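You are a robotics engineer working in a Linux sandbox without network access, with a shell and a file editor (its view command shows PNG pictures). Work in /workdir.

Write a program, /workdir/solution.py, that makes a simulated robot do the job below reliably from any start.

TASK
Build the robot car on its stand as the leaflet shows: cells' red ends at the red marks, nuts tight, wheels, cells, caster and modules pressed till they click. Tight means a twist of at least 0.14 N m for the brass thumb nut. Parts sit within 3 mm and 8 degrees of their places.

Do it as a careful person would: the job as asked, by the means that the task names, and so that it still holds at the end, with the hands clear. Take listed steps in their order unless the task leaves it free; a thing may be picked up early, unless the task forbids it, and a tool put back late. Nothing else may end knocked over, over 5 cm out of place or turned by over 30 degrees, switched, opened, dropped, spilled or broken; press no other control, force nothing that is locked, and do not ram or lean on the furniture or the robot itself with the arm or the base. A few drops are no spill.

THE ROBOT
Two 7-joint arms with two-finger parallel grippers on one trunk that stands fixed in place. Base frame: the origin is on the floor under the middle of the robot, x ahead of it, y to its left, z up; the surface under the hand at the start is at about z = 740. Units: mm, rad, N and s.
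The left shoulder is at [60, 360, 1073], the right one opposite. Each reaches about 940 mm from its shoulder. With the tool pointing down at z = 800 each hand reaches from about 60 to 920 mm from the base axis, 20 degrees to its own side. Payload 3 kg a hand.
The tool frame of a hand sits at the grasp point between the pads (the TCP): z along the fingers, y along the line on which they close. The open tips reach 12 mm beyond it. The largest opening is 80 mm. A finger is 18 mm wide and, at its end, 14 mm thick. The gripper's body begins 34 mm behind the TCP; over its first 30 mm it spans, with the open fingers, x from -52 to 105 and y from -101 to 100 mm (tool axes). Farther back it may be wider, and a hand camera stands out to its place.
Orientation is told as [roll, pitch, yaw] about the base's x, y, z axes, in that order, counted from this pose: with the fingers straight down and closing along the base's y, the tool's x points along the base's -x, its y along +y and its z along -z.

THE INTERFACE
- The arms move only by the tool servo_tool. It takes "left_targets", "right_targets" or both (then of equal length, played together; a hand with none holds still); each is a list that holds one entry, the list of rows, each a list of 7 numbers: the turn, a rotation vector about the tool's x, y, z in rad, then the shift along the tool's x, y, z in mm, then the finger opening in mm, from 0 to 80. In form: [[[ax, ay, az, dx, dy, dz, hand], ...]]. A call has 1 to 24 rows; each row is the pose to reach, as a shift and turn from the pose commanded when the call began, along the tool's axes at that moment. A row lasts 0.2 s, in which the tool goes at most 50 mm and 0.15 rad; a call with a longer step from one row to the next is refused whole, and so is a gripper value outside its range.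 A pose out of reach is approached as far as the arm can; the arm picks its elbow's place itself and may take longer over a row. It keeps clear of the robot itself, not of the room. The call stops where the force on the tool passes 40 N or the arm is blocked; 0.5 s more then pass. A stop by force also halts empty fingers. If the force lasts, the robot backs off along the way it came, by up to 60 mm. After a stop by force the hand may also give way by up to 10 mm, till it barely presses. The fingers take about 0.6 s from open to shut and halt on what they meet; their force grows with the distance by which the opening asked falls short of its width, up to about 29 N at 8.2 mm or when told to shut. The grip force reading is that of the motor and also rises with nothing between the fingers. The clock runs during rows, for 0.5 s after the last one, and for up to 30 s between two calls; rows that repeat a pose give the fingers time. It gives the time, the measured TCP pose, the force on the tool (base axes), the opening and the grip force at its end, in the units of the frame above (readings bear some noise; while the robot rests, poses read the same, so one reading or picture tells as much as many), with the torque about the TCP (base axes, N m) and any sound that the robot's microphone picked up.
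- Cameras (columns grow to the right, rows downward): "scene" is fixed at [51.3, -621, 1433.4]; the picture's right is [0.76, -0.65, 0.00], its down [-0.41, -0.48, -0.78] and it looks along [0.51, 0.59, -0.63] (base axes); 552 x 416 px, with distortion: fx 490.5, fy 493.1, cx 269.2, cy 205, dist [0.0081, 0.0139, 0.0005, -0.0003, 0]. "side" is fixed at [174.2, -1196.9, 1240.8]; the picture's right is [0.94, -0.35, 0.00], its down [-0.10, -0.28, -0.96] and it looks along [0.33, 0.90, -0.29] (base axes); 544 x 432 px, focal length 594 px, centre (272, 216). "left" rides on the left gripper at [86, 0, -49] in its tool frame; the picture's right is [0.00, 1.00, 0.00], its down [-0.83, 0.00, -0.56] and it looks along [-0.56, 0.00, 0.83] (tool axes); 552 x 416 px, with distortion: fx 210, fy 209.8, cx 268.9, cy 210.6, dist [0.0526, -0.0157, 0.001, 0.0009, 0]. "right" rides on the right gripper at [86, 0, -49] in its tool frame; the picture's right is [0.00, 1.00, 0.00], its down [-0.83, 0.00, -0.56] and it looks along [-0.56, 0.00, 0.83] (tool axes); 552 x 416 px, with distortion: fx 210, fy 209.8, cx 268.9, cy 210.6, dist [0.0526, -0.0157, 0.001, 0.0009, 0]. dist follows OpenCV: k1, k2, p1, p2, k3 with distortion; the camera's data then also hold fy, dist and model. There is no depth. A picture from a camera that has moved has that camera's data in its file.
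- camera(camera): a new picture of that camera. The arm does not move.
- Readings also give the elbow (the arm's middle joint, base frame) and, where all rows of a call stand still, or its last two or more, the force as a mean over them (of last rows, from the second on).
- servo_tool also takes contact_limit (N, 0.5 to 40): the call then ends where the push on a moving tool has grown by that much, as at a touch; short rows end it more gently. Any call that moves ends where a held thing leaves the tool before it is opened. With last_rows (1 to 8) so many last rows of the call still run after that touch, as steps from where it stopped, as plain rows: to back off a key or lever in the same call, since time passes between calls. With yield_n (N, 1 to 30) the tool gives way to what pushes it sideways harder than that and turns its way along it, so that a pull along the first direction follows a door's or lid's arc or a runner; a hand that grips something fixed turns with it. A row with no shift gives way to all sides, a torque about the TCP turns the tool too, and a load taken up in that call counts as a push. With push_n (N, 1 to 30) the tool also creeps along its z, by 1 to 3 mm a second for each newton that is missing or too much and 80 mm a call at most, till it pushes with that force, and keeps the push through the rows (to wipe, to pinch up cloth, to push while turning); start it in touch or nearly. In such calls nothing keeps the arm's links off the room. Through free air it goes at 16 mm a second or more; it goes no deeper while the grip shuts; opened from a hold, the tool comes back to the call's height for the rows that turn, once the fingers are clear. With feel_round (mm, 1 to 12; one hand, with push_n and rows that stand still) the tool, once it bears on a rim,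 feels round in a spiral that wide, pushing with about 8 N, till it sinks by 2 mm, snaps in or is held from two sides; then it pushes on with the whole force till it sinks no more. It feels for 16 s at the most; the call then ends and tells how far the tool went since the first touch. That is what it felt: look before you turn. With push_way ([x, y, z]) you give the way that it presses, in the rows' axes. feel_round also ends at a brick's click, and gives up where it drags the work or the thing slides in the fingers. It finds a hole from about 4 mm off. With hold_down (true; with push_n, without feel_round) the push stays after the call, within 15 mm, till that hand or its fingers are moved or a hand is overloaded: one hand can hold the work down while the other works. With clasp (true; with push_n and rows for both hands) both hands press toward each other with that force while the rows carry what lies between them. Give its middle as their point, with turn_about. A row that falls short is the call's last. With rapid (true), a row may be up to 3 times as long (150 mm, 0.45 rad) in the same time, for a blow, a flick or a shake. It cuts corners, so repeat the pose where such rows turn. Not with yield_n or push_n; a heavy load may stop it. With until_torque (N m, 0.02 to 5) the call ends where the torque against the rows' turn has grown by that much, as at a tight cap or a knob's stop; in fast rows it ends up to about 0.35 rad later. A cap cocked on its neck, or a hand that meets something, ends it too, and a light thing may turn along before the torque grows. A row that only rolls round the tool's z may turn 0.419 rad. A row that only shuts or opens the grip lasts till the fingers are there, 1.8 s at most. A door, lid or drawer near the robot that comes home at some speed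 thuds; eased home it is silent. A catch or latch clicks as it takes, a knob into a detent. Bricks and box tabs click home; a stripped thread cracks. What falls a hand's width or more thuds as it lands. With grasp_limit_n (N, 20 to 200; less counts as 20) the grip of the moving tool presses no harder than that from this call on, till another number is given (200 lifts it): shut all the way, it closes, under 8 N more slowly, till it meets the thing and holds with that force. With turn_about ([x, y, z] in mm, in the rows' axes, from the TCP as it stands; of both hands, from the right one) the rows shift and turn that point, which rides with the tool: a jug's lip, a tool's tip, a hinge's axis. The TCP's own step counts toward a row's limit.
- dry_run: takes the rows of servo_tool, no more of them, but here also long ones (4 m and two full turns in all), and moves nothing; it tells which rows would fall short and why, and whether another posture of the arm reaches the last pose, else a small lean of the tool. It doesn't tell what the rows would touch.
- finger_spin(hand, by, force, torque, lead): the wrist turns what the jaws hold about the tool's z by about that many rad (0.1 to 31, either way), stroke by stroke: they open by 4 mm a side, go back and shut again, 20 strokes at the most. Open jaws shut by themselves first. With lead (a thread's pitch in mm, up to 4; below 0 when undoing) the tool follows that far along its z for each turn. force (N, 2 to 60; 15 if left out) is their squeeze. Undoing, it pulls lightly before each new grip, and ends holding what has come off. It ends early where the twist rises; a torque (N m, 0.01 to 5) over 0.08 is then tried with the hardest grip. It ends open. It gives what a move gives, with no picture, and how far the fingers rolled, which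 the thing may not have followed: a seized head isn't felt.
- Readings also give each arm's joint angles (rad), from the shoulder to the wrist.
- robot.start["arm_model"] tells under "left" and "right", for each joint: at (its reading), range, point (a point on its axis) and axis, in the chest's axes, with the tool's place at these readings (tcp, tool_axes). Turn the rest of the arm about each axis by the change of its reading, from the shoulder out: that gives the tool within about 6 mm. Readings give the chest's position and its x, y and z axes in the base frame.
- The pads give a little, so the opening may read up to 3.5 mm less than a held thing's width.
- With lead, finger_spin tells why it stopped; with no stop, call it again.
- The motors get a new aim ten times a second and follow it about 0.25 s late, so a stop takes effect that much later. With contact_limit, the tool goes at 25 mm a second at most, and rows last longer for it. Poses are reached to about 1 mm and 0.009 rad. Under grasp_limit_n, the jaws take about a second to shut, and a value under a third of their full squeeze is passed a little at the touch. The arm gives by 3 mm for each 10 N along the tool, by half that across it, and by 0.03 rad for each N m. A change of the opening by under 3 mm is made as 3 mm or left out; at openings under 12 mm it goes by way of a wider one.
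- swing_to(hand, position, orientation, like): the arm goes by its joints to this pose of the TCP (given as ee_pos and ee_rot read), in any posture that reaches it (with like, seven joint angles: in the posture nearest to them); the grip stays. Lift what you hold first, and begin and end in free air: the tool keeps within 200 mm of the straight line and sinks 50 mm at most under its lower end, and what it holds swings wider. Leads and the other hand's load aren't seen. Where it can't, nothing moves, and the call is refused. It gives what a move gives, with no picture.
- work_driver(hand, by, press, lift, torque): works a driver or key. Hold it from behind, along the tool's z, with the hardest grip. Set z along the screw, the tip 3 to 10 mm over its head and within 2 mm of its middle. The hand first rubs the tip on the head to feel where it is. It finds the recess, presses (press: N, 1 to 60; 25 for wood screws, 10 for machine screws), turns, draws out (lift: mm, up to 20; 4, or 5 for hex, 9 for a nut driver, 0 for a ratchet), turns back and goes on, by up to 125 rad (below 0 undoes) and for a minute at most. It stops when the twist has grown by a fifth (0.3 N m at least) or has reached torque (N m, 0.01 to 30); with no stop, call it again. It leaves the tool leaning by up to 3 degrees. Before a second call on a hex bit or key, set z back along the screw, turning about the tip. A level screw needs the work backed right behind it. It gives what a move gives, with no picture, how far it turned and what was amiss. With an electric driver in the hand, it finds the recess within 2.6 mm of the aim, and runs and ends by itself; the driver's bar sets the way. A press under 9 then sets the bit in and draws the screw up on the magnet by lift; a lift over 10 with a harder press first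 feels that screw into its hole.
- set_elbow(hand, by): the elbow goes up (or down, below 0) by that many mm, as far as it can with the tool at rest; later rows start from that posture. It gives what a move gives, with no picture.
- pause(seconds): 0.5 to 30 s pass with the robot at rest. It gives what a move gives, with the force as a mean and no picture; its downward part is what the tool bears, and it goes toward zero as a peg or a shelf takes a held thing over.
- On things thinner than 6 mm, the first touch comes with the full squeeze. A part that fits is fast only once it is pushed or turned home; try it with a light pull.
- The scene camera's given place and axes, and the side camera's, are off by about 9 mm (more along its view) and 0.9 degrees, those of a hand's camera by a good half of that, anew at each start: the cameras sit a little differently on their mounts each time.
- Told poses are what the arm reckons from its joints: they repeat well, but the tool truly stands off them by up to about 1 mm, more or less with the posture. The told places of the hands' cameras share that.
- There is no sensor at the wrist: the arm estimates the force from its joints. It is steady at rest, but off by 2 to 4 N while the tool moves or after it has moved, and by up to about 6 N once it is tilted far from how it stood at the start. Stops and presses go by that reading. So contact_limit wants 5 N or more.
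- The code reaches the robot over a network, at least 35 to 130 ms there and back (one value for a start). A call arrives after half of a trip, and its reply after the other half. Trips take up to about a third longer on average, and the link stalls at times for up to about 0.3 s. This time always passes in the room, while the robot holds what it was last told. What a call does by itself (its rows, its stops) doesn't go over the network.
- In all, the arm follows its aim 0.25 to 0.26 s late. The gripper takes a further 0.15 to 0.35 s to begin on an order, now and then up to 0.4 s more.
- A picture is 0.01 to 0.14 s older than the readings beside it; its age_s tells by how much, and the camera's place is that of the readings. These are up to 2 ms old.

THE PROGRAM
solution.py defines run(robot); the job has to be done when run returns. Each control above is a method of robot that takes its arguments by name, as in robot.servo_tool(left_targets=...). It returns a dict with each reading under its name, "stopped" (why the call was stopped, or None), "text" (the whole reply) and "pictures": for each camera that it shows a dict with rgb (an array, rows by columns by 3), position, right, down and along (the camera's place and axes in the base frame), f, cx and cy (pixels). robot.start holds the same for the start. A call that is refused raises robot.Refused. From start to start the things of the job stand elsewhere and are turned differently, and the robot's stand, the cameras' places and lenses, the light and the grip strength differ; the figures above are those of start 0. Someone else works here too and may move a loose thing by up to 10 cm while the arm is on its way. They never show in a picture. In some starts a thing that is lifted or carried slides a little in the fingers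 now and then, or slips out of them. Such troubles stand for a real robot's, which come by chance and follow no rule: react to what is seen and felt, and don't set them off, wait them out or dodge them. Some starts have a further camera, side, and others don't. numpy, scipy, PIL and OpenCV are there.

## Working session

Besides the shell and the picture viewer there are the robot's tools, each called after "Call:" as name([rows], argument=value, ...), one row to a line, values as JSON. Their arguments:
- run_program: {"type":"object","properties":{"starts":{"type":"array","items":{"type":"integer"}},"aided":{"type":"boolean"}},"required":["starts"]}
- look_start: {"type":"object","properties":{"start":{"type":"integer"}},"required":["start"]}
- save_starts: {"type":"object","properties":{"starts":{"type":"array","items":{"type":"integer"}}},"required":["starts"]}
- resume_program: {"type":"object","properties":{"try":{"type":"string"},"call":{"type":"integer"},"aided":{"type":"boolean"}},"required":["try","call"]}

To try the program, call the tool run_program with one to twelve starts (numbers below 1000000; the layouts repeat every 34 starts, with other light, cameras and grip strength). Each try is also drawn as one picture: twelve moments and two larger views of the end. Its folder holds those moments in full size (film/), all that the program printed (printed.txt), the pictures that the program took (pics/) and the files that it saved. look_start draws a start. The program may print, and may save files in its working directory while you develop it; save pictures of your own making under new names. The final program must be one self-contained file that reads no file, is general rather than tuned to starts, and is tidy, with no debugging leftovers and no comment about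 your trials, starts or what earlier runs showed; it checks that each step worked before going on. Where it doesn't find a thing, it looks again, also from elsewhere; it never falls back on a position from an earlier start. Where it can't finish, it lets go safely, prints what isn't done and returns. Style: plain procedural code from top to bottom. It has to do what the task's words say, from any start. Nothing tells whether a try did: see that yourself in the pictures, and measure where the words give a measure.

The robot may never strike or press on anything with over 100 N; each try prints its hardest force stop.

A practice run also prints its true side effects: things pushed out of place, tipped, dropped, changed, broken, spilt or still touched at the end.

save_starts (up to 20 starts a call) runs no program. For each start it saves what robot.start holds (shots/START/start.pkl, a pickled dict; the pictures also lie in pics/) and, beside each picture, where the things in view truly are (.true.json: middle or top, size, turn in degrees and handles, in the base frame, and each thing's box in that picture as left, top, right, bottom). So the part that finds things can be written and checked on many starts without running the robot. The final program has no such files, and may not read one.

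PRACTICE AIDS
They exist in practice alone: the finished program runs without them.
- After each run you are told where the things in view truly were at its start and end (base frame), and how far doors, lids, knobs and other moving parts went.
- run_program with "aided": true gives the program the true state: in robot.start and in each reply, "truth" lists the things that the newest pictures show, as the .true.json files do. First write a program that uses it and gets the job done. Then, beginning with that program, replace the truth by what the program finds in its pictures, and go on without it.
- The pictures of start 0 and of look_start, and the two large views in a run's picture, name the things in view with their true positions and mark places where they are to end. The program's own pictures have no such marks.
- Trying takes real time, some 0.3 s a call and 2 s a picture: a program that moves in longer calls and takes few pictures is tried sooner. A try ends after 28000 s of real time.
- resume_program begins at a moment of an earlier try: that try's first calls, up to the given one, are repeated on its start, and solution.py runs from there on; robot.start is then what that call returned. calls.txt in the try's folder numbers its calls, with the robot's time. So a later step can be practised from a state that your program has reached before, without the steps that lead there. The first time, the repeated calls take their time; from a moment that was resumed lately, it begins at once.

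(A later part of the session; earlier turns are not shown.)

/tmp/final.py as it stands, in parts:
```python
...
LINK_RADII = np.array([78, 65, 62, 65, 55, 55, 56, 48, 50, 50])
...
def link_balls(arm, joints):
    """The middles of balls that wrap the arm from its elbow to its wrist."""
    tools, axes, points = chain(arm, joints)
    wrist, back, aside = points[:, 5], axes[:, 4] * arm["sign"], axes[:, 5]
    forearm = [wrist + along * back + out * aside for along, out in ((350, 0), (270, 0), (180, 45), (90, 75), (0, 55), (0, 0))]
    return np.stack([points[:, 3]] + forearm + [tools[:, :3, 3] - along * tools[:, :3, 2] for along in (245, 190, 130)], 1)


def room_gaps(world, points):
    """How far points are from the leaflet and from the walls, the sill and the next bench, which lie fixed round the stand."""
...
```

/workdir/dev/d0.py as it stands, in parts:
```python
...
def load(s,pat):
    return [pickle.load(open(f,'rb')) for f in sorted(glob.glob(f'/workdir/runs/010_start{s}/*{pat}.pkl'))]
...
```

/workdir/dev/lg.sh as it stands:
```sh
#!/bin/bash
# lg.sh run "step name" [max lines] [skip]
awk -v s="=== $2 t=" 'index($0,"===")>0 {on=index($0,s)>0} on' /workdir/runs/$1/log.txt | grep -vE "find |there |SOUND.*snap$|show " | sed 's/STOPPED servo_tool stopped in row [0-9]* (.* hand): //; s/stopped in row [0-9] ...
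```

```bash
cd /workdir; cat src/d_find.py
```

```text
# ---------------------------------------------------------------- the hand cameras

DESIGN_MOUNT = frame((86, 0, -49), np.array([[0, -0.8268, -0.5625], [1, 0, 0], [0, -0.5625, 0.8268]]))


def view_of(picture, tool, mount, opening):
    """A picture with its camera's pose and the fingers that stand in it."""
    lens = lens_of(picture)
    rgb = picture["rgb"].astype(np.float32)
    free = np.ones(rgb.shape[:2], bool)
    free[int(project(lens, carry(inverse(mount), (18, 0, -37)))[0, 1]):] = False
    return {"lens": lens, "rgb": rgb, "camera": tool @ mount, "open": free, "hand": [(finger_models(round(opening, 1)), inverse(mount))]}


def pad_spots(dark):
    """The middles of the two largest dark patches, left one first."""
    dark = cv2.morphologyEx(dark.astype(np.uint8), cv2.MORPH_OPEN, np.ones((7, 7), np.uint8))
    _, _, stats, middles = cv2.connectedComponentsWithStats(dark)
    return np.array(sorted(middles[1 + np.argsort(-stats[1:, 4])[:2]].tolist()))


def mount_from(pictures, opening):
    """Where the camera truly sits on the hand, from the open fingers in several pictures."""
    lens, fingers = lens_of(pictures[0]), finger_models(opening)
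    window = np.array([90, 235, 450, 375])
    grey = crop(np.max([picture["rgb"].mean(2) for picture in pictures], 0), window)
    seen = pad_spots(grey < (2 * np.percentile(grey, 1.5) + np.median(grey)) / 3)
    pose = inverse(DESIGN_MOUNT)
    for _ in range(3 if len(seen) == 2 else 0):
        drawing = draw(lens, [(fingers, pose)], window, 1)
        drawn = pad_spots(drawing["colours"][drawing["label"][0], 0] < 0.5)
        scale = length(drawn[1] - drawn[0]) / length(seen[1] - seen[0])
        spots = [(spots.mean(0) + window[:2] - lens["matrix"][:2, 2]) / lens["matrix"][0, 0] for spots in (seen, drawn)]
        pose = frame(pose[2, 3] * np.r_[spots[0] * scale - spots[1], scale - 1]) @ pose
    views = [dict(view_of(picture, pose, inverse(pose), opening), hand=[]) for picture in pictures]
    pose, agreement = fit(fingers, pose, views, (6, 6, 6, 0.5, 0.5, 0.5), (2.5, 2, 1.6, 1.3, 1, 1))
    return inverse(pose), agreement


# ---------------------------------------------------------------- finding things in a picture

def likeness(view, colour):
    """How much each pixel looks like a colour, from 0 to 1."""
    if "hsv" not in view:
        rgb = view["rgb"] + 1
        small = cv2.resize(rgb, None, fx=0.125, fy=0.125, interpolation=cv2.INTER_AREA)
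        steep = cv2.resize(np.tensordot(view["camera"][2, :3], view["lens"]["rays"][:, 0], 1), small.shape[1::-1])
        warmth = small[..., 0] / small[..., 2]
        table = np.median(small[(steep <= np.percentile(steep, 60)) & (warmth >= min(1, np.percentile(warmth, 30)))], 0)
        tint = small / table / (small / table).mean(2, keepdims=True)
        plain = (np.abs(tint - 1).max(2, keepdims=True) < 0.045).astype(np.float32)
        local = (blur(small * plain, 5) + 0.01 * table) / (blur(plain, 5)[..., None] + 0.01)
        view["hsv"] = cv2.cvtColor(rgb / cv2.resize(local, rgb.shape[1::-1]), cv2.COLOR_RGB2HSV).transpose(2, 0, 1)
    if colour not in view:
        hue, saturation, value = view["hsv"]
        own = cv2.cvtColor(np.float32([[colour]]), cv2.COLOR_RGB2HSV)[0, 0, 0]
        apart = np.abs((hue - own + 180) % 360 - 180)
        if colour == BLACK:
            view[colour] = ramp(value, 0.7, 0.45) * ramp(saturation, 0.55, 0.35)
        elif colour == GREY:
            view[colour] = ramp(saturation, 0.4, 0.25)
        elif colour in (WHITE, SILVER, CREAM):
            view[colour] = ramp(apart, 60, 30) * ramp(saturation, 0.03, 0.08) * ramp(saturation, 0.35, 0.22) * ramp(value, 0.45, 0.7)
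        else:
            width = 6 if 10 < own < 60 else 11
            view[colour] = ramp(apart, 2 * width, width * 0.7) * ramp(saturation, 0.18, 0.42) * ramp(value, 0.15, 0.3)
    return view[colour]


def grain_of(image, floor):
    """The direction of the edges in an image, as doubled angles that fade where an edge is faint."""
    across, down = slopes_of(blur(image, 1.0))
    xx, yy, xy = ((a * b) @ np.ones(image.shape[2], np.float32) for a, b in ((across, across), (down, down), (across, down)))
    return np.dstack([xx - yy, 2 * xy]) / (xx + yy + floor ** 2)[..., None]


def grain_in(view):
    if "grain" not in view:
        view["grain"] = blur(grain_of(np.log(view["rgb"] + 25), 0.03), 0.7)
    return view["grain"]


def on_plane(view, pixel, height):
    """Where the ray through a pixel meets a level plane."""
    flat = cv2.undistortPoints(np.float32([[pixel]]), view["lens"]["matrix"], view["lens"]["dist"])[0, 0]
    ray = view["camera"][:3, :3] @ np.r_[flat, 1]
    return view["camera"][:3, 3] + ray * (height - view["camera"][2, 3]) / min(ray[2], -0.01)


def clear_of(view, things):
    """The pixels that neither the hand nor these things (model, pose) cover."""
    free = view["open"].copy()
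    for model, pose in view["hand"] + [(model, inverse(view["camera"]) @ pose) for model, pose in things]:
        key = (id(model), pose.tobytes())
        if key not in view:
            window = window_of(view["lens"], carry(pose, corners_of(model)), 10)
            taken = draw(view["lens"], [(model, pose)], window, 1)["label"][0] > 0
            view[key] = window, taken.size and cv2.dilate(taken.astype(np.uint8), np.ones((5, 5), np.uint8)) == 0
        crop(free, view[key][0])[:] &= view[key][1] != 0
    return free


def match(view, free, kind, pose, reach):
    """Slides a model's outline and colours over the free pixels. Gives the best score and the pose there."""
    lens, model = view["lens"], MODELS[kind]
    in_camera = inverse(view["camera"]) @ pose
    window = window_of(lens, carry(in_camera, corners_of(model)), 4)
    if min(window[2:] - window[:2]) < 10:
        return 0.0, pose
    drawing = draw(lens, [(model, in_camera)], window, 1)
    label = drawing["label"][0]
    body = (label > 0).astype(np.float32)
    shades = drawing["colours"] * np.random.default_rng(0).uniform(0.85, 1.15, (len(drawing["colours"]), 1))
    grain = grain_of(np.dstack([np.log(shades[label]), body]).astype(np.float32), 0.15)
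    ring = cv2.dilate(body, np.ones((9, 9), np.uint8)) - cv2.dilate(body, np.ones((3, 3), np.uint8))
    wide = np.clip(window + [-reach, -reach, reach, reach], 0, np.tile(lens["size"], 2))
    mask = crop(free, wide).astype(np.float32)
    scores = cv2.matchTemplate(crop(grain_in(view), wide) * mask[..., None], grain, cv2.TM_CCORR) / (np.linalg.norm(grain, axis=2).sum() + 10)
    for colour in {part["colour"] for part in model}:
        area = (drawing["colours"] == np.float32(colour)).all(1)[label].astype(np.float32)
        weights = area * (0.35 / (body.sum() + 10) + 0.06 / (area.sum() + 20))
        if colour == KINDS[kind][0]:
            weights -= 0.35 * ring / (ring.sum() + 10)
        scores += cv2.matchTemplate(crop(likeness(view, colour), wide) * mask, weights, cv2.TM_CCORR)
    _, score, _, spot = cv2.minMaxLoc(scores)
    middle = carry(pose, middle_of(model))
    pixel = project(lens, carry(in_camera, middle_of(model)))[0] + spot + wide[:2] - window[:2]
    return score, frame(on_plane(view, pixel, middle[2]) - middle) @ pose


def resting(kind, rest, place, yaw, floor):
    """The pose of a part that rests on a floor with its middle over a place."""
    pose = spin(Z, yaw) @ rest
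    middle = carry(pose, middle_of(MODELS[kind]))
    return shift(place[0] - middle[0], place[1] - middle[1], floor - carry(pose, SKINS[kind])[:, 2].min()) @ pose


def radius_of(kind):
    return np.linalg.norm(SKINS[kind] - middle_of(MODELS[kind]), axis=1).max()


def spots_of(views, frees, feature, kind, allowed):
    """Places on the table where the views agree on a patch of some feature, of a kind's size. The clearest come first."""
    size = np.sqrt(np.prod(np.sort(np.ptp(SKINS[kind], axis=0))[1:]))
    maps, places = [], []
    for view, free in zip(views, frees):
        height = view["camera"][2, 3] - TABLE
        sigma = 0.125 * size * view["lens"]["matrix"][0, 0] / height
        small = cv2.resize((feature(view) * free).astype(np.float32), None, fx=0.5, fy=0.5, interpolation=cv2.INTER_AREA)
        maps.append(blur(small, sigma) - blur(small, 2 * sigma))
        peaks = np.argwhere((maps[-1] == cv2.dilate(maps[-1], np.ones((2 * int(sigma) + 3,) * 2, np.uint8))) & (maps[-1] > 0.03))
        spots = [on_plane(view, 2.0 * peak[::-1] + 0.5, TABLE + 0.1 * size + 8) for peak in peaks]
        places += [spot for spot in spots if length(spot - view["camera"][:3, 3]) < 2.4 * height and allowed(spot)]
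    support, weights = np.zeros(len(places)), np.full(len(places), 1e-9)
    for view, free, strength in zip(views, frees, maps if places else ()):
        points = carry(inverse(view["camera"]), places)
        pixels = project(view["lens"], points).astype(int)
        columns, rows = np.clip(pixels, 0, view["lens"]["size"] - 2).T
        weight = (pixels == np.c_[columns, rows]).all(1) * free[rows, columns] / (points ** 2).sum(1) ** 1.5
        support, weights = support + weight * strength[rows // 2, columns // 2], weights + weight
    return [places[k] for k in np.argsort(-support / weights)]


def places_of(views, frees, kind, allowed):
    """Where a part may lie: first where its own colour shows, then where there are any sharp edges."""
    places, apart = [], 0.5 * radius_of(kind) + 4
    for feature in (lambda view: likeness(view, KINDS[kind][0]), lambda view: np.linalg.norm(grain_in(view), axis=2)):
        most = len(places) + 7
        for place in spots_of(views, frees, feature, kind, allowed):
            if len(places) < most and all(length(place - other) > apart for other in places):
                places.append(place)
                yield place


def guesses_at(view, free, kind, place, floor, expected):
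    """The ways in which a part may lie near a place, the likeliest first: (score, oddness, pose)."""
    radius = radius_of(kind)
    reach = int((0.35 * radius + 7) * view["lens"]["matrix"][0, 0] / length(view["camera"][:3, 3] - place)) + 4
    guesses = []
    for rest, period, oddness in KINDS[kind][1]:
        oddness *= expected is None or tilt_between(kind, rest, expected) > 20
        for yaw in np.linspace(0, period, int(np.ceil(period / min(20, 400 / radius))), endpoint=False):
            score, pose = match(view, free, kind, resting(kind, rest, place, yaw, floor), reach)
            guesses.append((score - oddness, oddness, pose))
    return sorted(guesses, key=lambda guess: -guess[0])


def showing(view, free, kind, pose):
    """How well a view would show a part: the share of it on free pixels, and its size there in pixels a mm."""
    points = carry(inverse(view["camera"]) @ pose, SKINS[kind][::7])
    pixels = project(view["lens"], points).round().astype(int)
    inside = ((pixels >= 3) & (pixels < view["lens"]["size"] - 3)).all(1) & (points[:, 2] > 10)
    return free[pixels[inside, 1], pixels[inside, 0]].sum() / len(points), view["lens"]["matrix"][0, 0] / length(points.mean(0))


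def judge(kind, pose, views, frees):
    """Fits a guess to the first view and tries it on the others. Gives how well it agrees with them, and its pose."""
    lean = 8 if kind in ASKEW else 2
    pose, agreement = fit(MODELS[kind], pose, views[:1], (20, 20, 0.5, lean, lean, 30), (2.5, 2, 1.5, 1.2, 1))
    fits = [(pose, agreement)] + [fit(MODELS[kind], pose, [view], (3, 3, 3, 2, 2, 2), (2, 1.5, 1)) for view in views[1:]]
    return np.mean([agreement + match(view, free, kind, seen, 1)[0] for (seen, agreement), view, free in zip(fits, views, frees)]) / 2, pose


def best_views(kind, pose, views, frees):
    """Up to three views that show a part well, the best one first, and their free pixels."""
    shown = [showing(view, free, kind, pose) for view, free in zip(views, frees)]
    order = sorted(range(len(views)), key=lambda k: -shown[k][0] ** 2 * shown[k][1])
    chosen = [k for k in order[:3] if k == order[0] or shown[k][0] > 0.6 and shown[k][1] > 0.6 * shown[order[0]][1]]
    return [views[k] for k in chosen], [frees[k] for k in chosen]


def search(kind, views, frees, allowed, floor_at, expected=None):
    """Looks for a thing of a kind, first as it is expected, then at all allowed places.

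    Gives how well the best find agrees with the views, and its pose.
    """
    best, places = (0.0, None, []), places_of(views, frees, kind, allowed)
    if expected is not None:
        chosen, free = best_views(kind, expected, views, frees)
        quality, pose = judge(kind, match(chosen[0], free[0], kind, expected, 12)[1], chosen, free)
        best, places = (quality + 0.02, pose, chosen), itertools.chain([carry(expected, middle_of(MODELS[kind]))], places)
    for place in () if kind in UNMISTAKABLE and best[0] > 0.6 else places:
        floor = floor_at(kind, place)
        chosen, free = best_views(kind, resting(kind, KINDS[kind][1][0][0], place, 0, floor), views, frees)
        guesses, tried = guesses_at(chosen[0], free[0], kind, place, floor, expected), []
        for score, oddness, pose in guesses:
            if score > max(0.35, 0.8 * guesses[0][0], 0.6 * best[0]) and len(tried) < 4 and all(angle_between(kind, pose, other) > 35 for other in tried):
                tried.append(pose)
                quality, pose = judge(kind, pose, chosen, free)
                best = max(best, (quality - oddness, pose, chosen), key=lambda find: find[0])
        if best[0] > 0.8:
            break
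    quality, pose, chosen = best
    if len(chosen) > 1:
        pose = fit(MODELS[kind], pose, chosen, (8, 8, 3, 6, 6, 10) if kind in ASKEW else (8, 8, 1, 2, 2, 10), (2.5, 2, 1.5, 1.2, 1))[0]
    return quality, pose


def outline_in(view, model, pose, others, margin):
    """A window round a model, the pixels there that it would fill if it were alone, and those of them that nothing hides."""
    items = items_in(view, model, pose, others)
    window = window_of(view["lens"], carry(items[0][1], corners_of(items[0][0])), margin)
    alone, among = (draw(view["lens"], some, window, 1) for some in (items[:1], items))
    return window, alone["label"][0] > 0, (among["owners"][among["label"][0]] == 0) & crop(view["open"], window)


def in_sight(view, kind, pose, others):
    _, whole, shown = outline_in(view, MODELS[kind], pose, others, 1)
    return shown.sum() / (1 + whole.sum())


def rating(kind, pose, views, others):
    """How well a part in this pose agrees with the views that show it: its edges, its colours and, if known, the pixels that have changed."""
    total = weight = 0.0
    for view in views:
        window, whole, shown = outline_in(view, MODELS[kind], pose, others, 20)
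        share = ramp(shown.sum() / (1 + whole.sum()), 0.25, 0.8)
        score = (fit(MODELS[kind], pose, [view], (1, 1, 1, 1, 1, 1), (1,), others)[1] + match(view, clear_of(view, []), kind, pose, 1)[0]) / 2
        if "changed" in view:
            changed = crop(view["changed"], window)
            score *= 0.5 + 0.7 * (shown & changed).sum() / (1 + (shown | changed).sum())
        total, weight = total + share * score, weight + share
    return total / max(1, weight)


def bulb_shown(view, pose, others):
    """How much of a lamp's bulb the view shows where it would be in this pose, from 0 to 1."""
    body, bulb = MODELS["lamp"][:1], MODELS["lamp"][1:]
    window, whole, shown = outline_in(view, bulb, pose, [(body, pose), *others], 1)
    return (crop(likeness(view, CREAM), window) * shown).sum() / (1 + whole.sum())


def changes(view, before):
    """The pixels that look otherwise than in an earlier view from the same place."""
    now, then = (blur(np.log(picture["rgb"] + 20), 1) for picture in (view, before))
    then += np.median(now - then, (0, 1))
    kernel = np.ones((5, 5), np.uint8)
    apart = np.maximum(now - cv2.dilate(then, kernel), cv2.erode(then, kernel) - now).max(2)
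    return cv2.morphologyEx((apart > 0.15).astype(np.uint8), cv2.MORPH_OPEN, kernel[:3, :3]) > 0


@functools.cache
def attitudes(kind):
    """Ways for a part to lie or lean. A small one may have any side up."""
    radius, found = radius_of(kind), []
    sides = [LEVEL] if len(KINDS[kind][1]) == 1 else [LEVEL, OVER, ALONG_X, ALONG_Y, spin(X, 90), spin(Y, -90)]
    for tilt, axis, side in itertools.product((0, 22, -22, 45, -45), (X, Y), sides):
        if all(tilt_between(kind, spin(axis, tilt) @ side, other) > 8 for other in found):
            found.append(spin(axis, tilt) @ side)
    return [spin(Z, yaw) @ pose for pose in found for yaw in np.arange(0, 360, min(20, 600 / radius))]


def scene_in(view, things):
    """How near the known things (model, pose) are at each pixel, 0 where there is none, and their colour there."""
    lens = view["lens"]
    scene = draw(lens, [(model, inverse(view["camera"]) @ pose) for model, pose in things], np.r_[0, 0, lens["size"]], 1)
    return scene["near"][0], scene["colours"][scene["label"][0]]


def unexplained(view, colour, colours):
    """How much each pixel looks like a colour that the known things don't have there."""
    own = (colours == np.float32(colour)).all(2).astype(np.uint8)
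    return likeness(view, colour) * (cv2.dilate(own, np.ones((7, 7), np.uint8)) == 0)


def strays(view, kind, others):
    """Patches on or beside known things that have changed, or else have a part's colour where they should not: (strength, place)."""
    lens, (near, colours) = view["lens"], scene_in(view, others)
    odd = view["changed"] if "changed" in view else unexplained(view, KINDS[kind][0], colours)
    sigma = 0.3 * np.sort(np.ptp(SKINS[kind], axis=0))[1] * lens["matrix"][0, 0] / (view["camera"][2, 3] - TABLE - 20)
    patches = blur((odd * clear_of(view, [])).astype(np.float32), sigma)
    peaks = (patches == cv2.dilate(patches, np.ones((4 * int(sigma) + 3,) * 2, np.uint8))) & (patches > 0.12)
    for row, column in np.argwhere(peaks & (cv2.dilate(near, np.ones((61, 61), np.uint8)) > 0)):
        height = carry(view["camera"], lens["rays"][:, 0, row, column] / near[row, column])[2] if near[row, column] else TABLE
        yield patches[row, column], on_plane(view, (column, row), height + 10)


def deck_guesses(views, others, last):
    """Poses, leaning in any way, in which the deck's dark sockets and pale plate would fall on such pixels.

    A swarm of poses round the last one is thinned out and bred anew, on ever sharper pictures.
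    """
    points, random = SKINS["deck"], np.random.default_rng(0)
    rims = points[points[:, 2] > 8.9]
    plate = points[(np.abs(points[:, 2] - DECK) < 0.1) & (cKDTree(rims).query(points)[0] > 9)]
    marks = [rims[::len(rims) // 40], plate[::len(plate) // 50]]
    maps = [(unexplained(view, BLACK, scene_in(view, others)[1]) * clear_of(view, []), likeness(view, GREY) * (1 - likeness(view, BLACK))) for view in views]
    middle, spread = carry(last, points.mean(0)), np.array([110, 110, 35, 60, 28, 70])
    swarm = (*middle[:2], TABLE + 40, 0, 0, heading(last[:2, 0])) + spread * random.uniform(-1, 1, (15000, 6))
    for sigma in (6, 5, 4, 3, 2, 1.5):
        turns, scores = Rotation.from_euler("xyz", swarm[:, 3:], degrees=True).as_matrix(), 0
        for k, spots in enumerate(marks):
            places = ((spots - points.mean(0)) @ turns.transpose(0, 2, 1) + swarm[:, None, :3]).reshape(-1, 3)
            for view, strengths in zip(views, maps):
                pixels = project(view["lens"], carry(inverse(view["camera"]), places)).astype(int)
                columns, rows = np.clip(pixels, -1, view["lens"]["size"]).T + 1
                shown = np.pad(blur(strengths[k].astype(np.float32), sigma), 1, constant_values=0.6 * k)[rows, columns]
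                scores = scores + shown.reshape(len(swarm), -1).mean(1)
        order = np.argsort(-scores)
        order = order[np.sort(np.unique((swarm[order] / (spread * sigma / 25)).round(), axis=0, return_index=True)[1])[:100]]
        poses = [frame(swarm[k, :3], turns[k]) @ frame(-points.mean(0)) for k in order]
        swarm = np.repeat(swarm[order], 100, 0) + sigma * random.normal(0, (0.8, 0.8, 1, 1.2, 0.7, 0.6), (10000, 6))
    return [pose for k, pose in enumerate(poses) if all(gap_between("deck", pose, better) > 12 for better in poses[:k])][:3]


def buried(kind, pose, others):
    """The share of a part that would stick in other things or in the table."""
    points = carry(pose, SKINS[kind][::4])
    depths = [depth_in(body, carry(inverse(place), points)) for model, place in others for body in model]
    return np.mean(np.min(depths + [points[:, 2] - TABLE], 0) < -2)


def judge_among(kind, pose, views, others):
    """Fits a guess to the first view, moves it along the line of sight till the others agree, and fits it to all."""
    pose = fit(MODELS[kind], pose, views[:1], (20, 20, 2, 20, 20, 30), (2.5, 2, 1.5, 1.2), others)[0]
    ray = carry(pose, middle_of(MODELS[kind])) - views[0]["camera"][:3, 3]
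    poses = [frame(ray * along / length(ray)) @ pose for along in (0, *range(-24, 25, 4))]
    pose = max(poses, key=lambda pose: sum(match(view, clear_of(view, []), kind, pose, 1)[0] for view in views[1:]))
    pose = fit(MODELS[kind], pose, views, (6, 6, 6, 15, 15, 15), (2.5, 2, 1.5, 1.2, 1, 1), others)[0]
    return rating(kind, pose, views, others) - 2 * buried(kind, pose, others), pose


def best_of(finds):
    return max(finds, key=lambda find: find[0], default=(0.0, None))


def judge_near(kind, poses, views, others):
    """The best that becomes of some likely poses of a part among other things."""
    finds = []
    for pose in poses:
        close = fit(MODELS[kind], pose, views, (2, 2, 3, 3, 3, 3), (2, 1.5, 1.2, 1, 1), others)[0]
        finds.append((0.03 + rating(kind, close, views, others), close))
        ranked = sorted(views, key=lambda view: -in_sight(view, kind, pose, others))
        finds.append(judge_among(kind, match(ranked[0], clear_of(ranked[0], []), kind, pose, 12)[1], ranked, others))
    return best_of(finds)


def search_among(kind, views, others, last, likely):
    """Looks for a part that lies on or against other things, round where it was last: first in some likely poses, then in any."""
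    best, places, middle = judge_near(kind, likely, views, others), [], middle_of(MODELS[kind])
    if kind == "deck":
        return best_of([best] + [judge_among(kind, pose, views, others) for pose in deck_guesses(views, others, last)])
    patches = [(strength, place, view) for view in views for strength, place in strays(view, kind, others) if length(place[:2] - last[:2, 3]) < 220]
    for _, place, view in sorted(patches, key=lambda patch: -patch[0]):
        if best[0] > 0.85 or len(places) == 3 or any(length(place - other) < 0.6 * radius_of(kind) for other in places):
            continue
        places.append(place)
        reach = int((0.5 * radius_of(kind) + 5) * view["lens"]["matrix"][0, 0] / length(view["camera"][:3, 3] - place))
        free, tried = clear_of(view, []) & (blur(view.get("changed", view["open"]).astype(np.float32), 3) > 0.1), []
        guesses = [match(view, free, kind, frame(place - carry(pose, middle)) @ pose, reach) for pose in attitudes(kind)]
        for score, pose in sorted(guesses, key=lambda guess: -guess[0])[:80]:
            if score > max(0.35, 0.6 * best[0]) and len(tried) < 8 and all(angle_between(kind, pose, other) > 30 for other in tried):
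                tried.append(pose)
                best = best_of([best, judge_among(kind, pose, [view] + [other for other in views if other is not view], others)])
    return best


def line_strength(views, frees, pose, start, end):
    """How clearly the views show an edge along a line."""
    total = 0.0
    for view, free in zip(views, frees):
        pixels = project(view["lens"], carry(inverse(view["camera"]) @ pose, np.linspace(start, end, 80)))
        way = np.gradient(pixels[:, 0] + 1j * pixels[:, 1])
        columns, rows = np.clip(pixels.round().astype(int), 0, view["lens"]["size"] - 1).T
        grain = grain_in(view)[rows, columns] @ [1, 1j]
        total -= np.mean((grain * np.exp(-2j * np.angle(way))).real * free[rows, columns] * (np.abs(pixels[:, 0] - columns) < 1))
    return total


def find_leaflet(views, frees, car):
    """The leaflet leans behind the car: finds the line of its foot, then its two sides."""
    feet = np.array([[shift(car[0, 3] + x, car[1, 3], TABLE) @ spin(Z, yaw) for x in range(110, 200, 2)] for yaw in range(-6, 7)])
    strengths = np.array([[line_strength(views, frees, foot, (0, -200, 0), (0, 200, 0)) for foot in row] for row in feet])
    best = strengths.max(1).argmax()
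    first = np.argmax(strengths[best] > 0.7 * strengths.max())
    foot = feet[best, first + strengths[best, first:first + 3].argmax()]
    edges = [((0, -212, 0), (0, 212, 0), 4), ((0, 212, 0), (60, 212, 104), 1), ((0, -212, 0), (60, -212, 104), 1)]
    return max((foot @ shift(y=y) for y in range(-150, 151, 2)),
               key=lambda pose: sum(weight * line_strength(views, frees, pose, start, end) for start, end, weight in edges))
```

```bash
cd /workdir; sed -n 43,50p runs/026_start49/texts.txt | cut -c1-900; cat dev/d0.py
```

```text
43 pause real=1.4 pics=[] {'seconds': 0.5} 't: 80.0\nleft_ee_pos: [584.8, 280.2, 822.1]\nleft_ee_rot: [0.0, -0.365, -0.853]\nleft_force: [0.8, -2.5, 0.7]\nleft_mean force: [0.81, -2.57, 0.78]\nleft_moment: [0.46, 0.07, 0.05]\nleft_finger_gap: 42.0\nleft_gripper_force: 0.2\nleft_joint angles: [-0.417, 0.435, 0.557, 2.428, 0.403, 0.082, -1.183]\nleft_elbow: [257.1, 400.1, 1330.0]\nright_ee_pos: [330.0, -330.0, 1079.9]\nright_ee_rot: [0.003, 0.003, 0.003]\nright_force: [1.0, 0.6, -0.8]\nright_mean force: [1.02, 0.56, -0.71]\nright_moment: [-0.08, 0.19, 0.03]\nright_finger_gap: 80.0\nright_gripper_force: 0.1\nright_joint angles: [0.026, -0.942, 0.072, 2.82, 0.065, 1.265, 0.045]\nright_elbow: [-147.0, -360.1, 1325.2]\nchest position: [0.1, 0.1, 1072.9]\nchest axes: [[1.0, 0.0, 0.0], [0.0, 1.0, 0.0], [0.0, 0.0, 1.0]]'
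44 camera real=1.1 pics=['left'] {'camera': 'left'} 'taken'
45 servo_tool real=1.0 pics=[] {} "t: 81.5\nleft_ee_pos: [625.4, 210.6, 831.7]\nleft_ee_rot: [0.0, -0.365, -0.853]\nleft_force: [-0.8, -1.1, -1.1]\nleft_moment: [0.24, -0.05, 0.03]\nleft_finger_gap: 42.0\nleft_gripper_force: 0.0\nleft_joint angles: [-0.134, 0.478, 0.391, 2.269, 0.326, 0.141, -0.979]\nleft_elbow: [276.0, 357.0, 1318.0]\nright_ee_pos: [329.9, -330.3, 1079.9]\nright_ee_rot: [0.003, 0.003, 0.003]\nright_force: [0.9, 0.8, -0.5]\nright_moment: [-0.09, 0.23, 0.1]\nright_finger_gap: 80.0\nright_gripper_force: 0.0\nright_joint angles: [0.026, -0.942, 0.072, 2.822, 0.065, 1.265, 0.045]\nright_elbow: [-148.0, -360.1, 1325.1]\nleft joints allow a turn about the tool's z of: [3.665, -3.491]\nchest position: [0.2, 0.1, 1072.9]\nchest axes: [[1.0, -0.0001, -0.0001], [0.0001, 1.0, 0.0], [0.0001, 0.0, 1.0]]"
46 camera real=1.0 pics=['left'] {'camera': 'left'} 'taken'
47 servo_tool real=1.1 pics=[] {} "t: 83.0\nleft_ee_pos: [584.3, 280.7, 822.1]\nleft_ee_rot: [0.0, -0.367, -0.854]\nleft_force: [2.0, -1.1, -2.1]\nleft_moment: [0.13, 0.14, -0.06]\nleft_finger_gap: 42.0\nleft_gripper_force: 0.1\nleft_joint angles: [-0.428, 0.435, 0.564, 2.431, 0.391, 0.079, -1.176]\nleft_elbow: [257.0, 401.0, 1329.9]\nright_ee_pos: [330.0, -329.8, 1079.9]\nright_ee_rot: [0.003, 0.003, 0.003]\nright_force: [1.1, 0.2, 0.0]\nright_moment: [-0.01, 0.19, 0.1]\nright_finger_gap: 80.0\nright_gripper_force: 0.1\nright_joint angles: [0.026, -0.942, 0.072, 2.82, 0.065, 1.265, 0.045]\nright_elbow: [-147.0, -360.0, 1325.1]\nleft joints allow a turn about the tool's z of: [3.665, -3.84]\nchest position: [0.1, 0.1, 1072.9]\nchest axes: [[1.0, 0.0001, -0.0001], [-0.0001, 1.0, 0.0], [0.0001, 0.0, 1.0]]"
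48 servo_tool real=2.6 pics=[] {} "t: 87.1\nleft_ee_pos: [583.8, 261.9, 804.8]\nleft_ee_rot: [0.007, -0.447, -0.88]\nleft_force: [1.8, -1.6, -1.4]\nleft_moment: [0.31, 0.19, -0.12]\nleft_finger_gap: 31.0\nleft_gripper_force: 0.0\nleft_joint angles: [-0.541, 0.557, 0.703, 2.433, 0.421, -0.052, -1.274]\nleft_elbow: [277.0, 428.1, 1307.9]\nright_ee_pos: [330.1, -329.5, 1079.8]\nright_ee_rot: [0.003, 0.003, 0.003]\nright_force: [0.9, -0.3, 0.0]\nright_moment: [-0.06, 0.08, 0.08]\nright_finger_gap: 80.0\nright_gripper_force: 0.0\nright_joint angles: [0.028, -0.942, 0.073, 2.82, 0.065, 1.265, 0.045]\nright_elbow: [-147.0, -360.0, 1325.1]\nleft joints allow a turn about the tool's z of: [3.665, -4.014]\nthe left forearm leant on something, up to 79 N\nchest position: [0.1, 0.1, 1072.9]\nchest axes: [[1.0, 0.0, 0.0], [0.0, 1.0, 0.0], [0.0, 0.0, 1.0]]\nhardest press of base, trunk or arm so far: 
49 servo_tool real=2.2 pics=[] {'contact_limit': 15} "t: 88.9\nleft_ee_pos: [583.8, 262.2, 824.6]\nleft_ee_rot: [0.007, -0.449, -0.88]\nleft_force: [1.2, -2.3, 1.0]\nleft_moment: [0.45, 0.17, -0.13]\nleft_finger_gap: 31.0\nleft_gripper_force: 0.0\nleft_joint angles: [-0.569, 0.496, 0.735, 2.449, 0.428, -0.009, -1.258]\nleft_elbow: [261.9, 422.9, 1321.9]\nright_ee_pos: [330.1, -329.5, 1079.7]\nright_ee_rot: [0.003, 0.003, 0.003]\nright_force: [0.5, -0.9, -0.2]\nright_moment: [0.0, 0.04, 0.05]\nright_finger_gap: 80.0\nright_gripper_force: 0.0\nright_joint angles: [0.028, -0.942, 0.073, 2.82, 0.066, 1.265, 0.045]\nright_elbow: [-147.0, -360.0, 1325.1]\nleft joints allow a turn about the tool's z of: [3.665, -3.84]\nchest position: [0.1, 0.1, 1072.9]\nchest axes: [[1.0, 0.0, 0.0], [0.0, 1.0, 0.0], [0.0, 0.0, 1.0]]\nhardest press of base, trunk or arm so far: 48 N\nstops so far: 1"
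50 servo_tool real=1.2 pics=[] {} "t: 91.1\nleft_ee_pos: [583.8, 262.2, 824.6]\nleft_ee_rot: [0.007, -0.449, -0.88]\nleft_force: [0.9, -2.3, 0.9]\nleft_mean force: [1.04, -2.26, 0.89]\nleft_moment: [0.45, 0.14, -0.11]\nleft_finger_gap: 80.0\nleft_gripper_force: 0.0\nleft_joint angles: [-0.569, 0.496, 0.735, 2.449, 0.428, -0.009, -1.258]\nleft_elbow: [261.9, 422.9, 1321.9]\nright_ee_pos: [330.0, -329.3, 1079.9]\nright_ee_rot: [0.003, 0.003, 0.003]\nright_force: [0.5, -0.8, -0.2]\nright_mean force: [0.44, -0.85, -0.17]\nright_moment: [-0.01, 0.04, 0.05]\nright_finger_gap: 80.0\nright_gripper_force: 0.1\nright_joint angles: [0.028, -0.942, 0.073, 2.82, 0.066, 1.265, 0.045]\nright_elbow: [-147.0, -360.0, 1325.1]\nleft joints allow a turn about the tool's z of: [3.665, -3.84]\nchest position: [0.1, 0.1, 1072.9]\nchest axes: [[1.0, 0.0, 0.0], [0.0, 1.0, 0.0], [0.0, 0.0, 1.0]]\nhardest press of
import sys,glob,pickle,time,json
for f in sorted(glob.glob('/workdir/src/*.py')): exec(compile(open(f).read(),f,'exec'))
LOG=[]
def log(*a): LOG.append(a)
np.set_printoptions(precision=2,suppress=True,linewidth=170)
N=frame((86,0,-49),Rotation.from_matrix(np.array([[0,1,0],[-.8268,0,-.5625],[-.5625,0,.8268]]).T).as_matrix())
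def load(s,pat):
    return [pickle.load(open(f,'rb')) for f in sorted(glob.glob(f'/workdir/runs/010_start{s}/*{pat}.pkl'))]
def truth(s): return json.load(open(f'/workdir/shots/{s%34}/pics/000_scene.true.json'))['things']
from scipy.spatial.transform import Rotation as Rot
MOUNTS=pickle.load(open('/workdir/dev/mounts.pkl','rb'))
def V(s,pat): return [dict(view_of(p,frame(*p['tool']),MOUNTS[s,p['hand']],p['gap']),p=p) for p in load(s,pat)]
def tile(ims,out,W=1900):
    rows=[];cur=[]
    for i in ims:
        if cur and sum(c.shape[1] for c in cur)+i.shape[1]>W: rows.append(cur);cur=[]
        cur.append(i)
    rows.append(cur);R=[]
    W=max(sum(c.shape[1] for c in r) for r in rows)
    for r in rows:
        h=max(c.shape[0] for c in r);a=np.zeros((h,W,3),np.uint8);x=0
        for c in r: a[:c.shape[0],x:x+c.shape[1]]=c;x+=c.shape[1]
        R.append(a)
    cv2.imwrite('/workdir/v/'+out+'.png',np.vstack(R))
def overlay(v,things,z=4,margin=10,win=None,text=None,lines=True):
    lens=v['lens'];items=items_in(v,*things[0],things[1:])
    if win is None: win=window_of(lens,carry(items[0][1],corners_of(items[0][0])),margin)
    img=v['rgb'][win[1]:win[3],win[0]:win[2]]
    if not img.size: return np.zeros((10,10,3),np.uint8)
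    img=(255*(np.clip(cv2.resize(img,None,fx=z,fy=z,interpolation=cv2.INTER_CUBIC),0,255)/255)**0.7).astype(np.uint8)
    ys,xs=np.mgrid[:img.shape[0],:img.shape[1]]
    uv=np.stack([(xs+0.5+0.5)/z-0.5+win[0],(ys+0.5+0.5)/z-0.5+win[1]],-1)
    fl=cv2.undistortPoints(uv.reshape(-1,1,2),lens['matrix'],lens['dist']).reshape(1,*xs.shape,2)
    M=lens['matrix'].copy();M[:2,2]=(M[:2,2]-win[:2]+0.5)*z-0.5;M[0,0]*=z;M[1,1]*=z
    L=dict(matrix=M,dist=lens['dist'],rays=np.stack([fl[...,0],fl[...,1],np.ones(fl.shape[:3])]).astype(np.float32),size=np.array(xs.shape[::-1]))
    lab=draw(L,items,np.r_[0,0,L['size']],1)['label'][0]
    e=np.zeros(lab.shape,bool);e[1:]|=lab[1:]!=lab[:-1];e[:,1:]|=lab[:,1:]!=lab[:,:-1]
    if lines: img[e]=(img[e]*0.35+np.array([0,255,60])*0.65).astype(np.uint8)
    img=img[::-1,::-1,::-1].copy()
    if text: cv2.putText(img,text,(2,11),0,.38,(0,0,0),3);cv2.putText(img,text,(2,11),0,.38,(0,255,255),1)
    return img
def mkworld(s):
    st=pickle.load(open(f'/workdir/shots/{s}/start.pkl','rb'));arms={h:arm_from(st,h) for h in('left','right')}
    th=[{'kind':k,'pose':T,'state':'fixed' if k=='chassis' else 'loose'} for k,T in pickle.load(open(f'/workdir/dev/things{s}.pkl','rb'))]
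    th.append({'kind':'board','pose':th[1]['pose'].copy(),'state':'fixed'})
    w={'arms':arms,'things':th,'car':th[0],'leaflet':pickle.load(open(f'/workdir/dev/leaf{s}.pkl','rb'))}
    w['board']=th[-1]
    th[1]['pose']=settled({},'deck',th[1]['pose']);th[-1]['pose']=th[1]['pose'].copy()
    for t in th[:-1]: t['pose']=settled(w,t['kind'],t['pose'])
    for h,a in arms.items():
        a['opening']=80.;a['tool']=frame((330,330*a['sign'],1080),np.diag([-1.,1,-1]));a['joints']=solve_joints(a,a['tool'][None],a['at'][None])[0][0]
    return w
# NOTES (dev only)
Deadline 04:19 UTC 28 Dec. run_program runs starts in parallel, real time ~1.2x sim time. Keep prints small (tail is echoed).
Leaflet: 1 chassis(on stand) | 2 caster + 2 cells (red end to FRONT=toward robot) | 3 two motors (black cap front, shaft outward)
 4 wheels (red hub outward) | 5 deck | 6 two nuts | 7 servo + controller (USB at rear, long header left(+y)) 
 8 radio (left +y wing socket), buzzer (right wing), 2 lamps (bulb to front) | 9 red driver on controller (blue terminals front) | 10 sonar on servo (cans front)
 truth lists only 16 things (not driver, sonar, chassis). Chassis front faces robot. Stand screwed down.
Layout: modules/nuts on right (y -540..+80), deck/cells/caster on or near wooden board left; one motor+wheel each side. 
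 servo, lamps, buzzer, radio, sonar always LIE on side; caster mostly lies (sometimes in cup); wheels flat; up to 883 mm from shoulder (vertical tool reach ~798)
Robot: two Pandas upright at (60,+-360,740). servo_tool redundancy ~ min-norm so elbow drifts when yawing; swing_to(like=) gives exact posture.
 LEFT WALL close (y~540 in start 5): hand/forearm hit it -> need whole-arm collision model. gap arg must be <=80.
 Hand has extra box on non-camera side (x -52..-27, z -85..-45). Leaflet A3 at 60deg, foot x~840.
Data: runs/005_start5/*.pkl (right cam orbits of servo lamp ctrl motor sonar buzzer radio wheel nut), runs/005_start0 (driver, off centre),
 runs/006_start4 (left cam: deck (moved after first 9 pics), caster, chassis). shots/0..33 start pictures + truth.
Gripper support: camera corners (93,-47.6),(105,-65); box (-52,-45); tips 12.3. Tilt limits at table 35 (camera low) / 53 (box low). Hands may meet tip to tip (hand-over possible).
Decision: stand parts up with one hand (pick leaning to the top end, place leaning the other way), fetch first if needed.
Models final in src/b_models.py. Finger model + nominal mount N gives camera mount to .3mm/.2deg (needs good init; sigma>3 diverges). Told camera vs told tool differ ~1mm in base frame.
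```

```bash
cd /workdir/dev; export OMP_NUM_THREADS=1 OPENBLAS_NUM_THREADS=1; cat > t50.py <<'E'
from d0 import *
import re,ast
w,t,c=pickle.load(open('/workdir/runs/026_start49/world_0031.pk','rb'))
arm=w['arms']['left']
for j in ([-0.417, 0.435, 0.557, 2.428, 0.403, 0.082, -1.183],[-0.541, 0.557, 0.703, 2.433, 0.421, -0.052, -1.274]):
    j=np.array([j]);b=link_balls(arm,j)[0]
    print(b.round(),room_gaps(w,b)-LINK_RADII)
print(w['car']['pose'][:3,3],w['leaflet'][:3,3])
E
python t50.py; cd ..; grep -h "leant on\|was blocked" runs/02[0-6]*/texts.txt | grep -o "the [a-z]* [a-z]* leant on[^\\]*" | sort | uniq -c; grep -l "leant on" runs/0*/texts.txt
```

```text
[[ 257.  400. 1330.]
 [ 346.  390. 1325.]
 [ 371.  371. 1252.]
 [ 386.  390. 1154.]
 [ 405.  395. 1061.]
 [ 439.  355.  985.]
 [ 454.  306. 1004.]
 [ 527.  346. 1051.]
 [ 540.  332.  999.]
 [ 554.  315.  943.]] [ 50.55  73.25  95.55  73.8   78.53 118.24 166.71 134.19 147.05 163.27]
[[ 276.  428. 1308.]
 [ 364.  417. 1297.]
 [ 383.  389. 1225.]
 [ 389.  396. 1125.]
 [ 401.  390. 1031.]
 [ 428.  341.  957.]
 [ 446.  294.  980.]
 [ 515.  343. 1026.]
 [ 530.  325.  976.]
 [ 547.  305.  922.]] [ 22.5   46.62  77.64  67.89  83.9  132.44 178.23 137.65 153.77 173.53]
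[675.46 -69.42 766.48] [819.46 -57.42 740.  ]
      1 the left forearm leant on something, up to 79 N
runs/026_start49/texts.txt
```

```bash
cd /workdir; ls runs/026_start49 | grep -v "show\|world" ; ls runs/026_start49/film runs/026_start49/pics | head -30; sed -n 48p runs/026_start49/texts.txt | cut -c800-1200; sed -n 46,50p runs/026_start49/calls.txt | cut -c1-400
```

```text
calls.txt
film
film.png
log.txt
pics
printed.txt
solution.py
texts.txt
runs/026_start49/film:
00_0s.png
01_73s.png
02_124s.png
03_224s.png
04_345s.png
05_525s.png
06_768s.png
07_949s.png
08_1242s.png
09_1649s.png
10_2029s.png
11_2369s.png

runs/026_start49/pics:
000_left.json
000_left.png
000_right.json
000_right.png
000_scene.json
000_scene.png
000_side.json
000_side.png
006_right.json
006_right.png
009_right.json
009_right.png
013_right.json
013_right.png
016_right.json
es: [[1.0, 0.0, 0.0], [0.0, 1.0, 0.0], [0.0, 0.0, 1.0]]\nhardest press of base, trunk or arm so far: 48 N\nstops so far: 1\nstopped in row 3 (left hand): the arm was blocked (forearm on something outside); the commanded pose is now the measured one"
46 81.6 s camera
47 83.0 s servo_tool
48 87.1 s servo_tool
49 88.9 s servo_tool
50 91.1 s servo_tool
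```

View /workdir/runs/026_start49/film/01_73s.png

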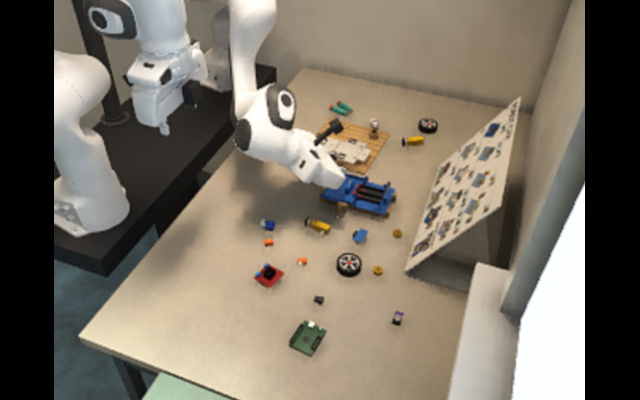

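View /workdir/runs/026_start49/pics/000_side.png

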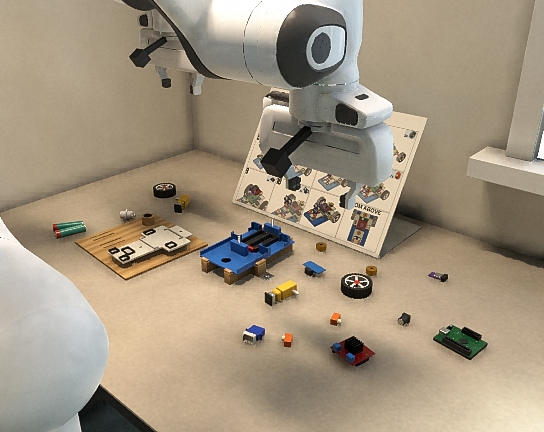

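```bash
cd /workdir; grep -h " there " runs/02[016]*/log.txt | awk '$4>0.6{print $3}' | sort -n | head -40 | tr '\n' ' '; echo; grep -c " there " runs/026*/log.txt | tr '\n' ' '; echo; grep -B3 "has been moved" runs/02[016]*/log.txt | grep " there " | cut -c1-80; echo; grep -h "SETBACK" runs/026*/log.txt | cut -d' ' -f2- | sort | uniq -c | sort -rn; tail -qn1 runs/026*/log.txt
```

```text
0.09 0.16 0.36 0.38 0.39 0.39 0.40 0.41 0.48 0.48 0.52 0.57 0.58 0.58 0.59 0.59 0.61 0.62 0.62 0.67 0.67 0.68 0.68 0.68 0.69 0.69 0.70 0.71 0.73 0.73 0.73 0.74 0.74 0.74 0.75 0.75 0.76 0.76 0.78 0.78 
runs/026_start49/log.txt:37 runs/026_start51/log.txt:31 runs/026_start52/log.txt:38 runs/026_start53/log.txt:33 runs/026_start54/log.txt:33 runs/026_start55/log.txt:30 runs/026_start56/log.txt:33 runs/026_start57/log.txt:39 runs/026_start58/log.txt:30 runs/026_start59/log.txt:33 
runs/020_start35/log.txt-501 there -0.07
runs/020_start42/log.txt-43 there 0.12
runs/020_start42/log.txt-53 there 0.13
runs/020_start50/log.txt-301 there 0.24
runs/026_start49/log.txt-79 there 0.39 1.00
runs/026_start49/log.txt-102 there 0.40 1.00
runs/026_start49/log.txt-125 there 0.39 1.00
runs/026_start49/log.txt-148 there 0.36 1.00
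runs/026_start49/log.txt-171 there 0.38 1.00
runs/026_start56/log.txt-356 there 0.16 1.00
runs/026_start57/log.txt-215 there 0.09 1.00

     24 SETBACK it lies otherwise than thought
      7 SETBACK it has been moved
      5 SETBACK the fingers did not take it as planned
      5 SETBACK no hand can get there
      5 SETBACK it would not go in
      5 SETBACK it is not where it was
      5 SETBACK it has slid in the fingers
      4 SETBACK it slipped out of the fingers
      3 SETBACK no clear way for the arm
      1 SETBACK the hand was stopped on its way
      1 SETBACK the fingers met something
      1 SETBACK the arm was stopped on its way
1419 END t=2369 cpu=232 real=3011
1277 END t=2242 cpu=175 real=3007
1370 END t=2412 cpu=206 real=3120
1303 END t=2204 cpu=189 real=2901
1303 END t=2264 cpu=215 real=2974
1202 END t=2200 cpu=179 real=2990
1381 END t=2448 cpu=192 real=3386
1524 END t=2697 cpu=250 real=3533
1351 END t=2304 cpu=196 real=2941
1342 END t=2248 cpu=171 real=2964
```

```bash
cd /workdir; dev/lg.sh 026_start49 "right lamp" 70
```

```text
1167 === right lamp t=2014 cpu=199 real=2580
1175 closely (0.8 0 1.8 0 0.2 0 1.4 0.0)
1181 closely (1.2 0 1.1 0 1.0 0 0.2 0.0)
1190 closely (0.9 0 0.8 0 0.8 0 0.1 0.0)
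1190 PLAN set right  lean 32>-52 w 17.3 cost 10 (608.2 -321.5 745.7) (417.7 -73.9 740.4)
1197 found [0.2 0 -0.8 | 0.8 0.1 -0.3]
1199 hover [0 0.3 -0.6 | 0.8 0 -0.5]
1201 down [0 -0.3 0.3 | -0.1 -0.2 0] (-1.4 -1.5 0.5)
1202 shut 16.60 17.30 [0 -0.1 0.2 | -0.1 -0.2 0] (-1.0 0 -1.4)
1204 first 0.36 [-0.5 2.3 -0.5 | 0.2 1.9 0.3]
1211 load 0.49 px 3.16 [0.6 1.3 -0.1 | 0 -0.4 0.3] tight [0.6 1.7 -0.5 | -0.3 0.5 0.5]
1213 set (-0.6 0.1 1.0) (1.4 0.7 2.2)
1217 laid [417.2 -74.9 740 | 0 0 0.1]
1217 rests [413.4 -74.1 740 | 0 0 -0.8] loose True
1217 PLAN fit right  lean 0>1 w 11.9 cost 4 (413.4 -74.1 740.0) (576.0 -88.6 794.5)
1224 base 0.69 [0.4 1.1 0.2 | -1.0 -1.0 0.7] (677.0 -70 789.6)
1231 found [-0.1 0.7 -0.5 | 0 0 0.7]
1233 hover [-0.2 0.8 -0.1 | 0.2 0.2 1.0]
1235 down [-0.3 -0.2 -0.4 | -0.3 -0.1 -0.4] (1.8 -0.3 -0.8)
1236 shut 11.40 11.90 [-0.3 -0.2 -0.4 | -0.3 -0.1 -0.3] (1.7 -0.3 -0.9)
1238 first 0.67 [-1.1 -0.1 0.5 | 0 5.0 -0.1]
1242 load 0.80 px 0.50 [-0.5 -0.1 0.2 | -0.1 -1.6 0] tight [0 -0.2 -0.3 | 0.1 1.9 -0.1]
1244 load 0.56 px 2.48 [-0.5 1.1 0.4 | 0.3 -1.9 0.2] tight [-0.5 1.2 0 | 0.4 -1.4 0.4]
1244 base 0.59 [-0.2 0.7 -0.6 | 0 0.2 0.3] (676.8 -69.3 789.0)
1247 aim [-0.3 0 -0.2 | 0.1 -0.1 -0.1] (-0.2 1.1 0.0)
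1248 in (-0.2 -0.6 6.0) (-0.4 -0.2 -1.4)
1249 feel (-0.6 -2.3 1.2) (0.3 -0.3 0.0)
1250   eased (0 0 -0.1) (-0.1 -0.9 1.3)
1253 DONE right lamp
```

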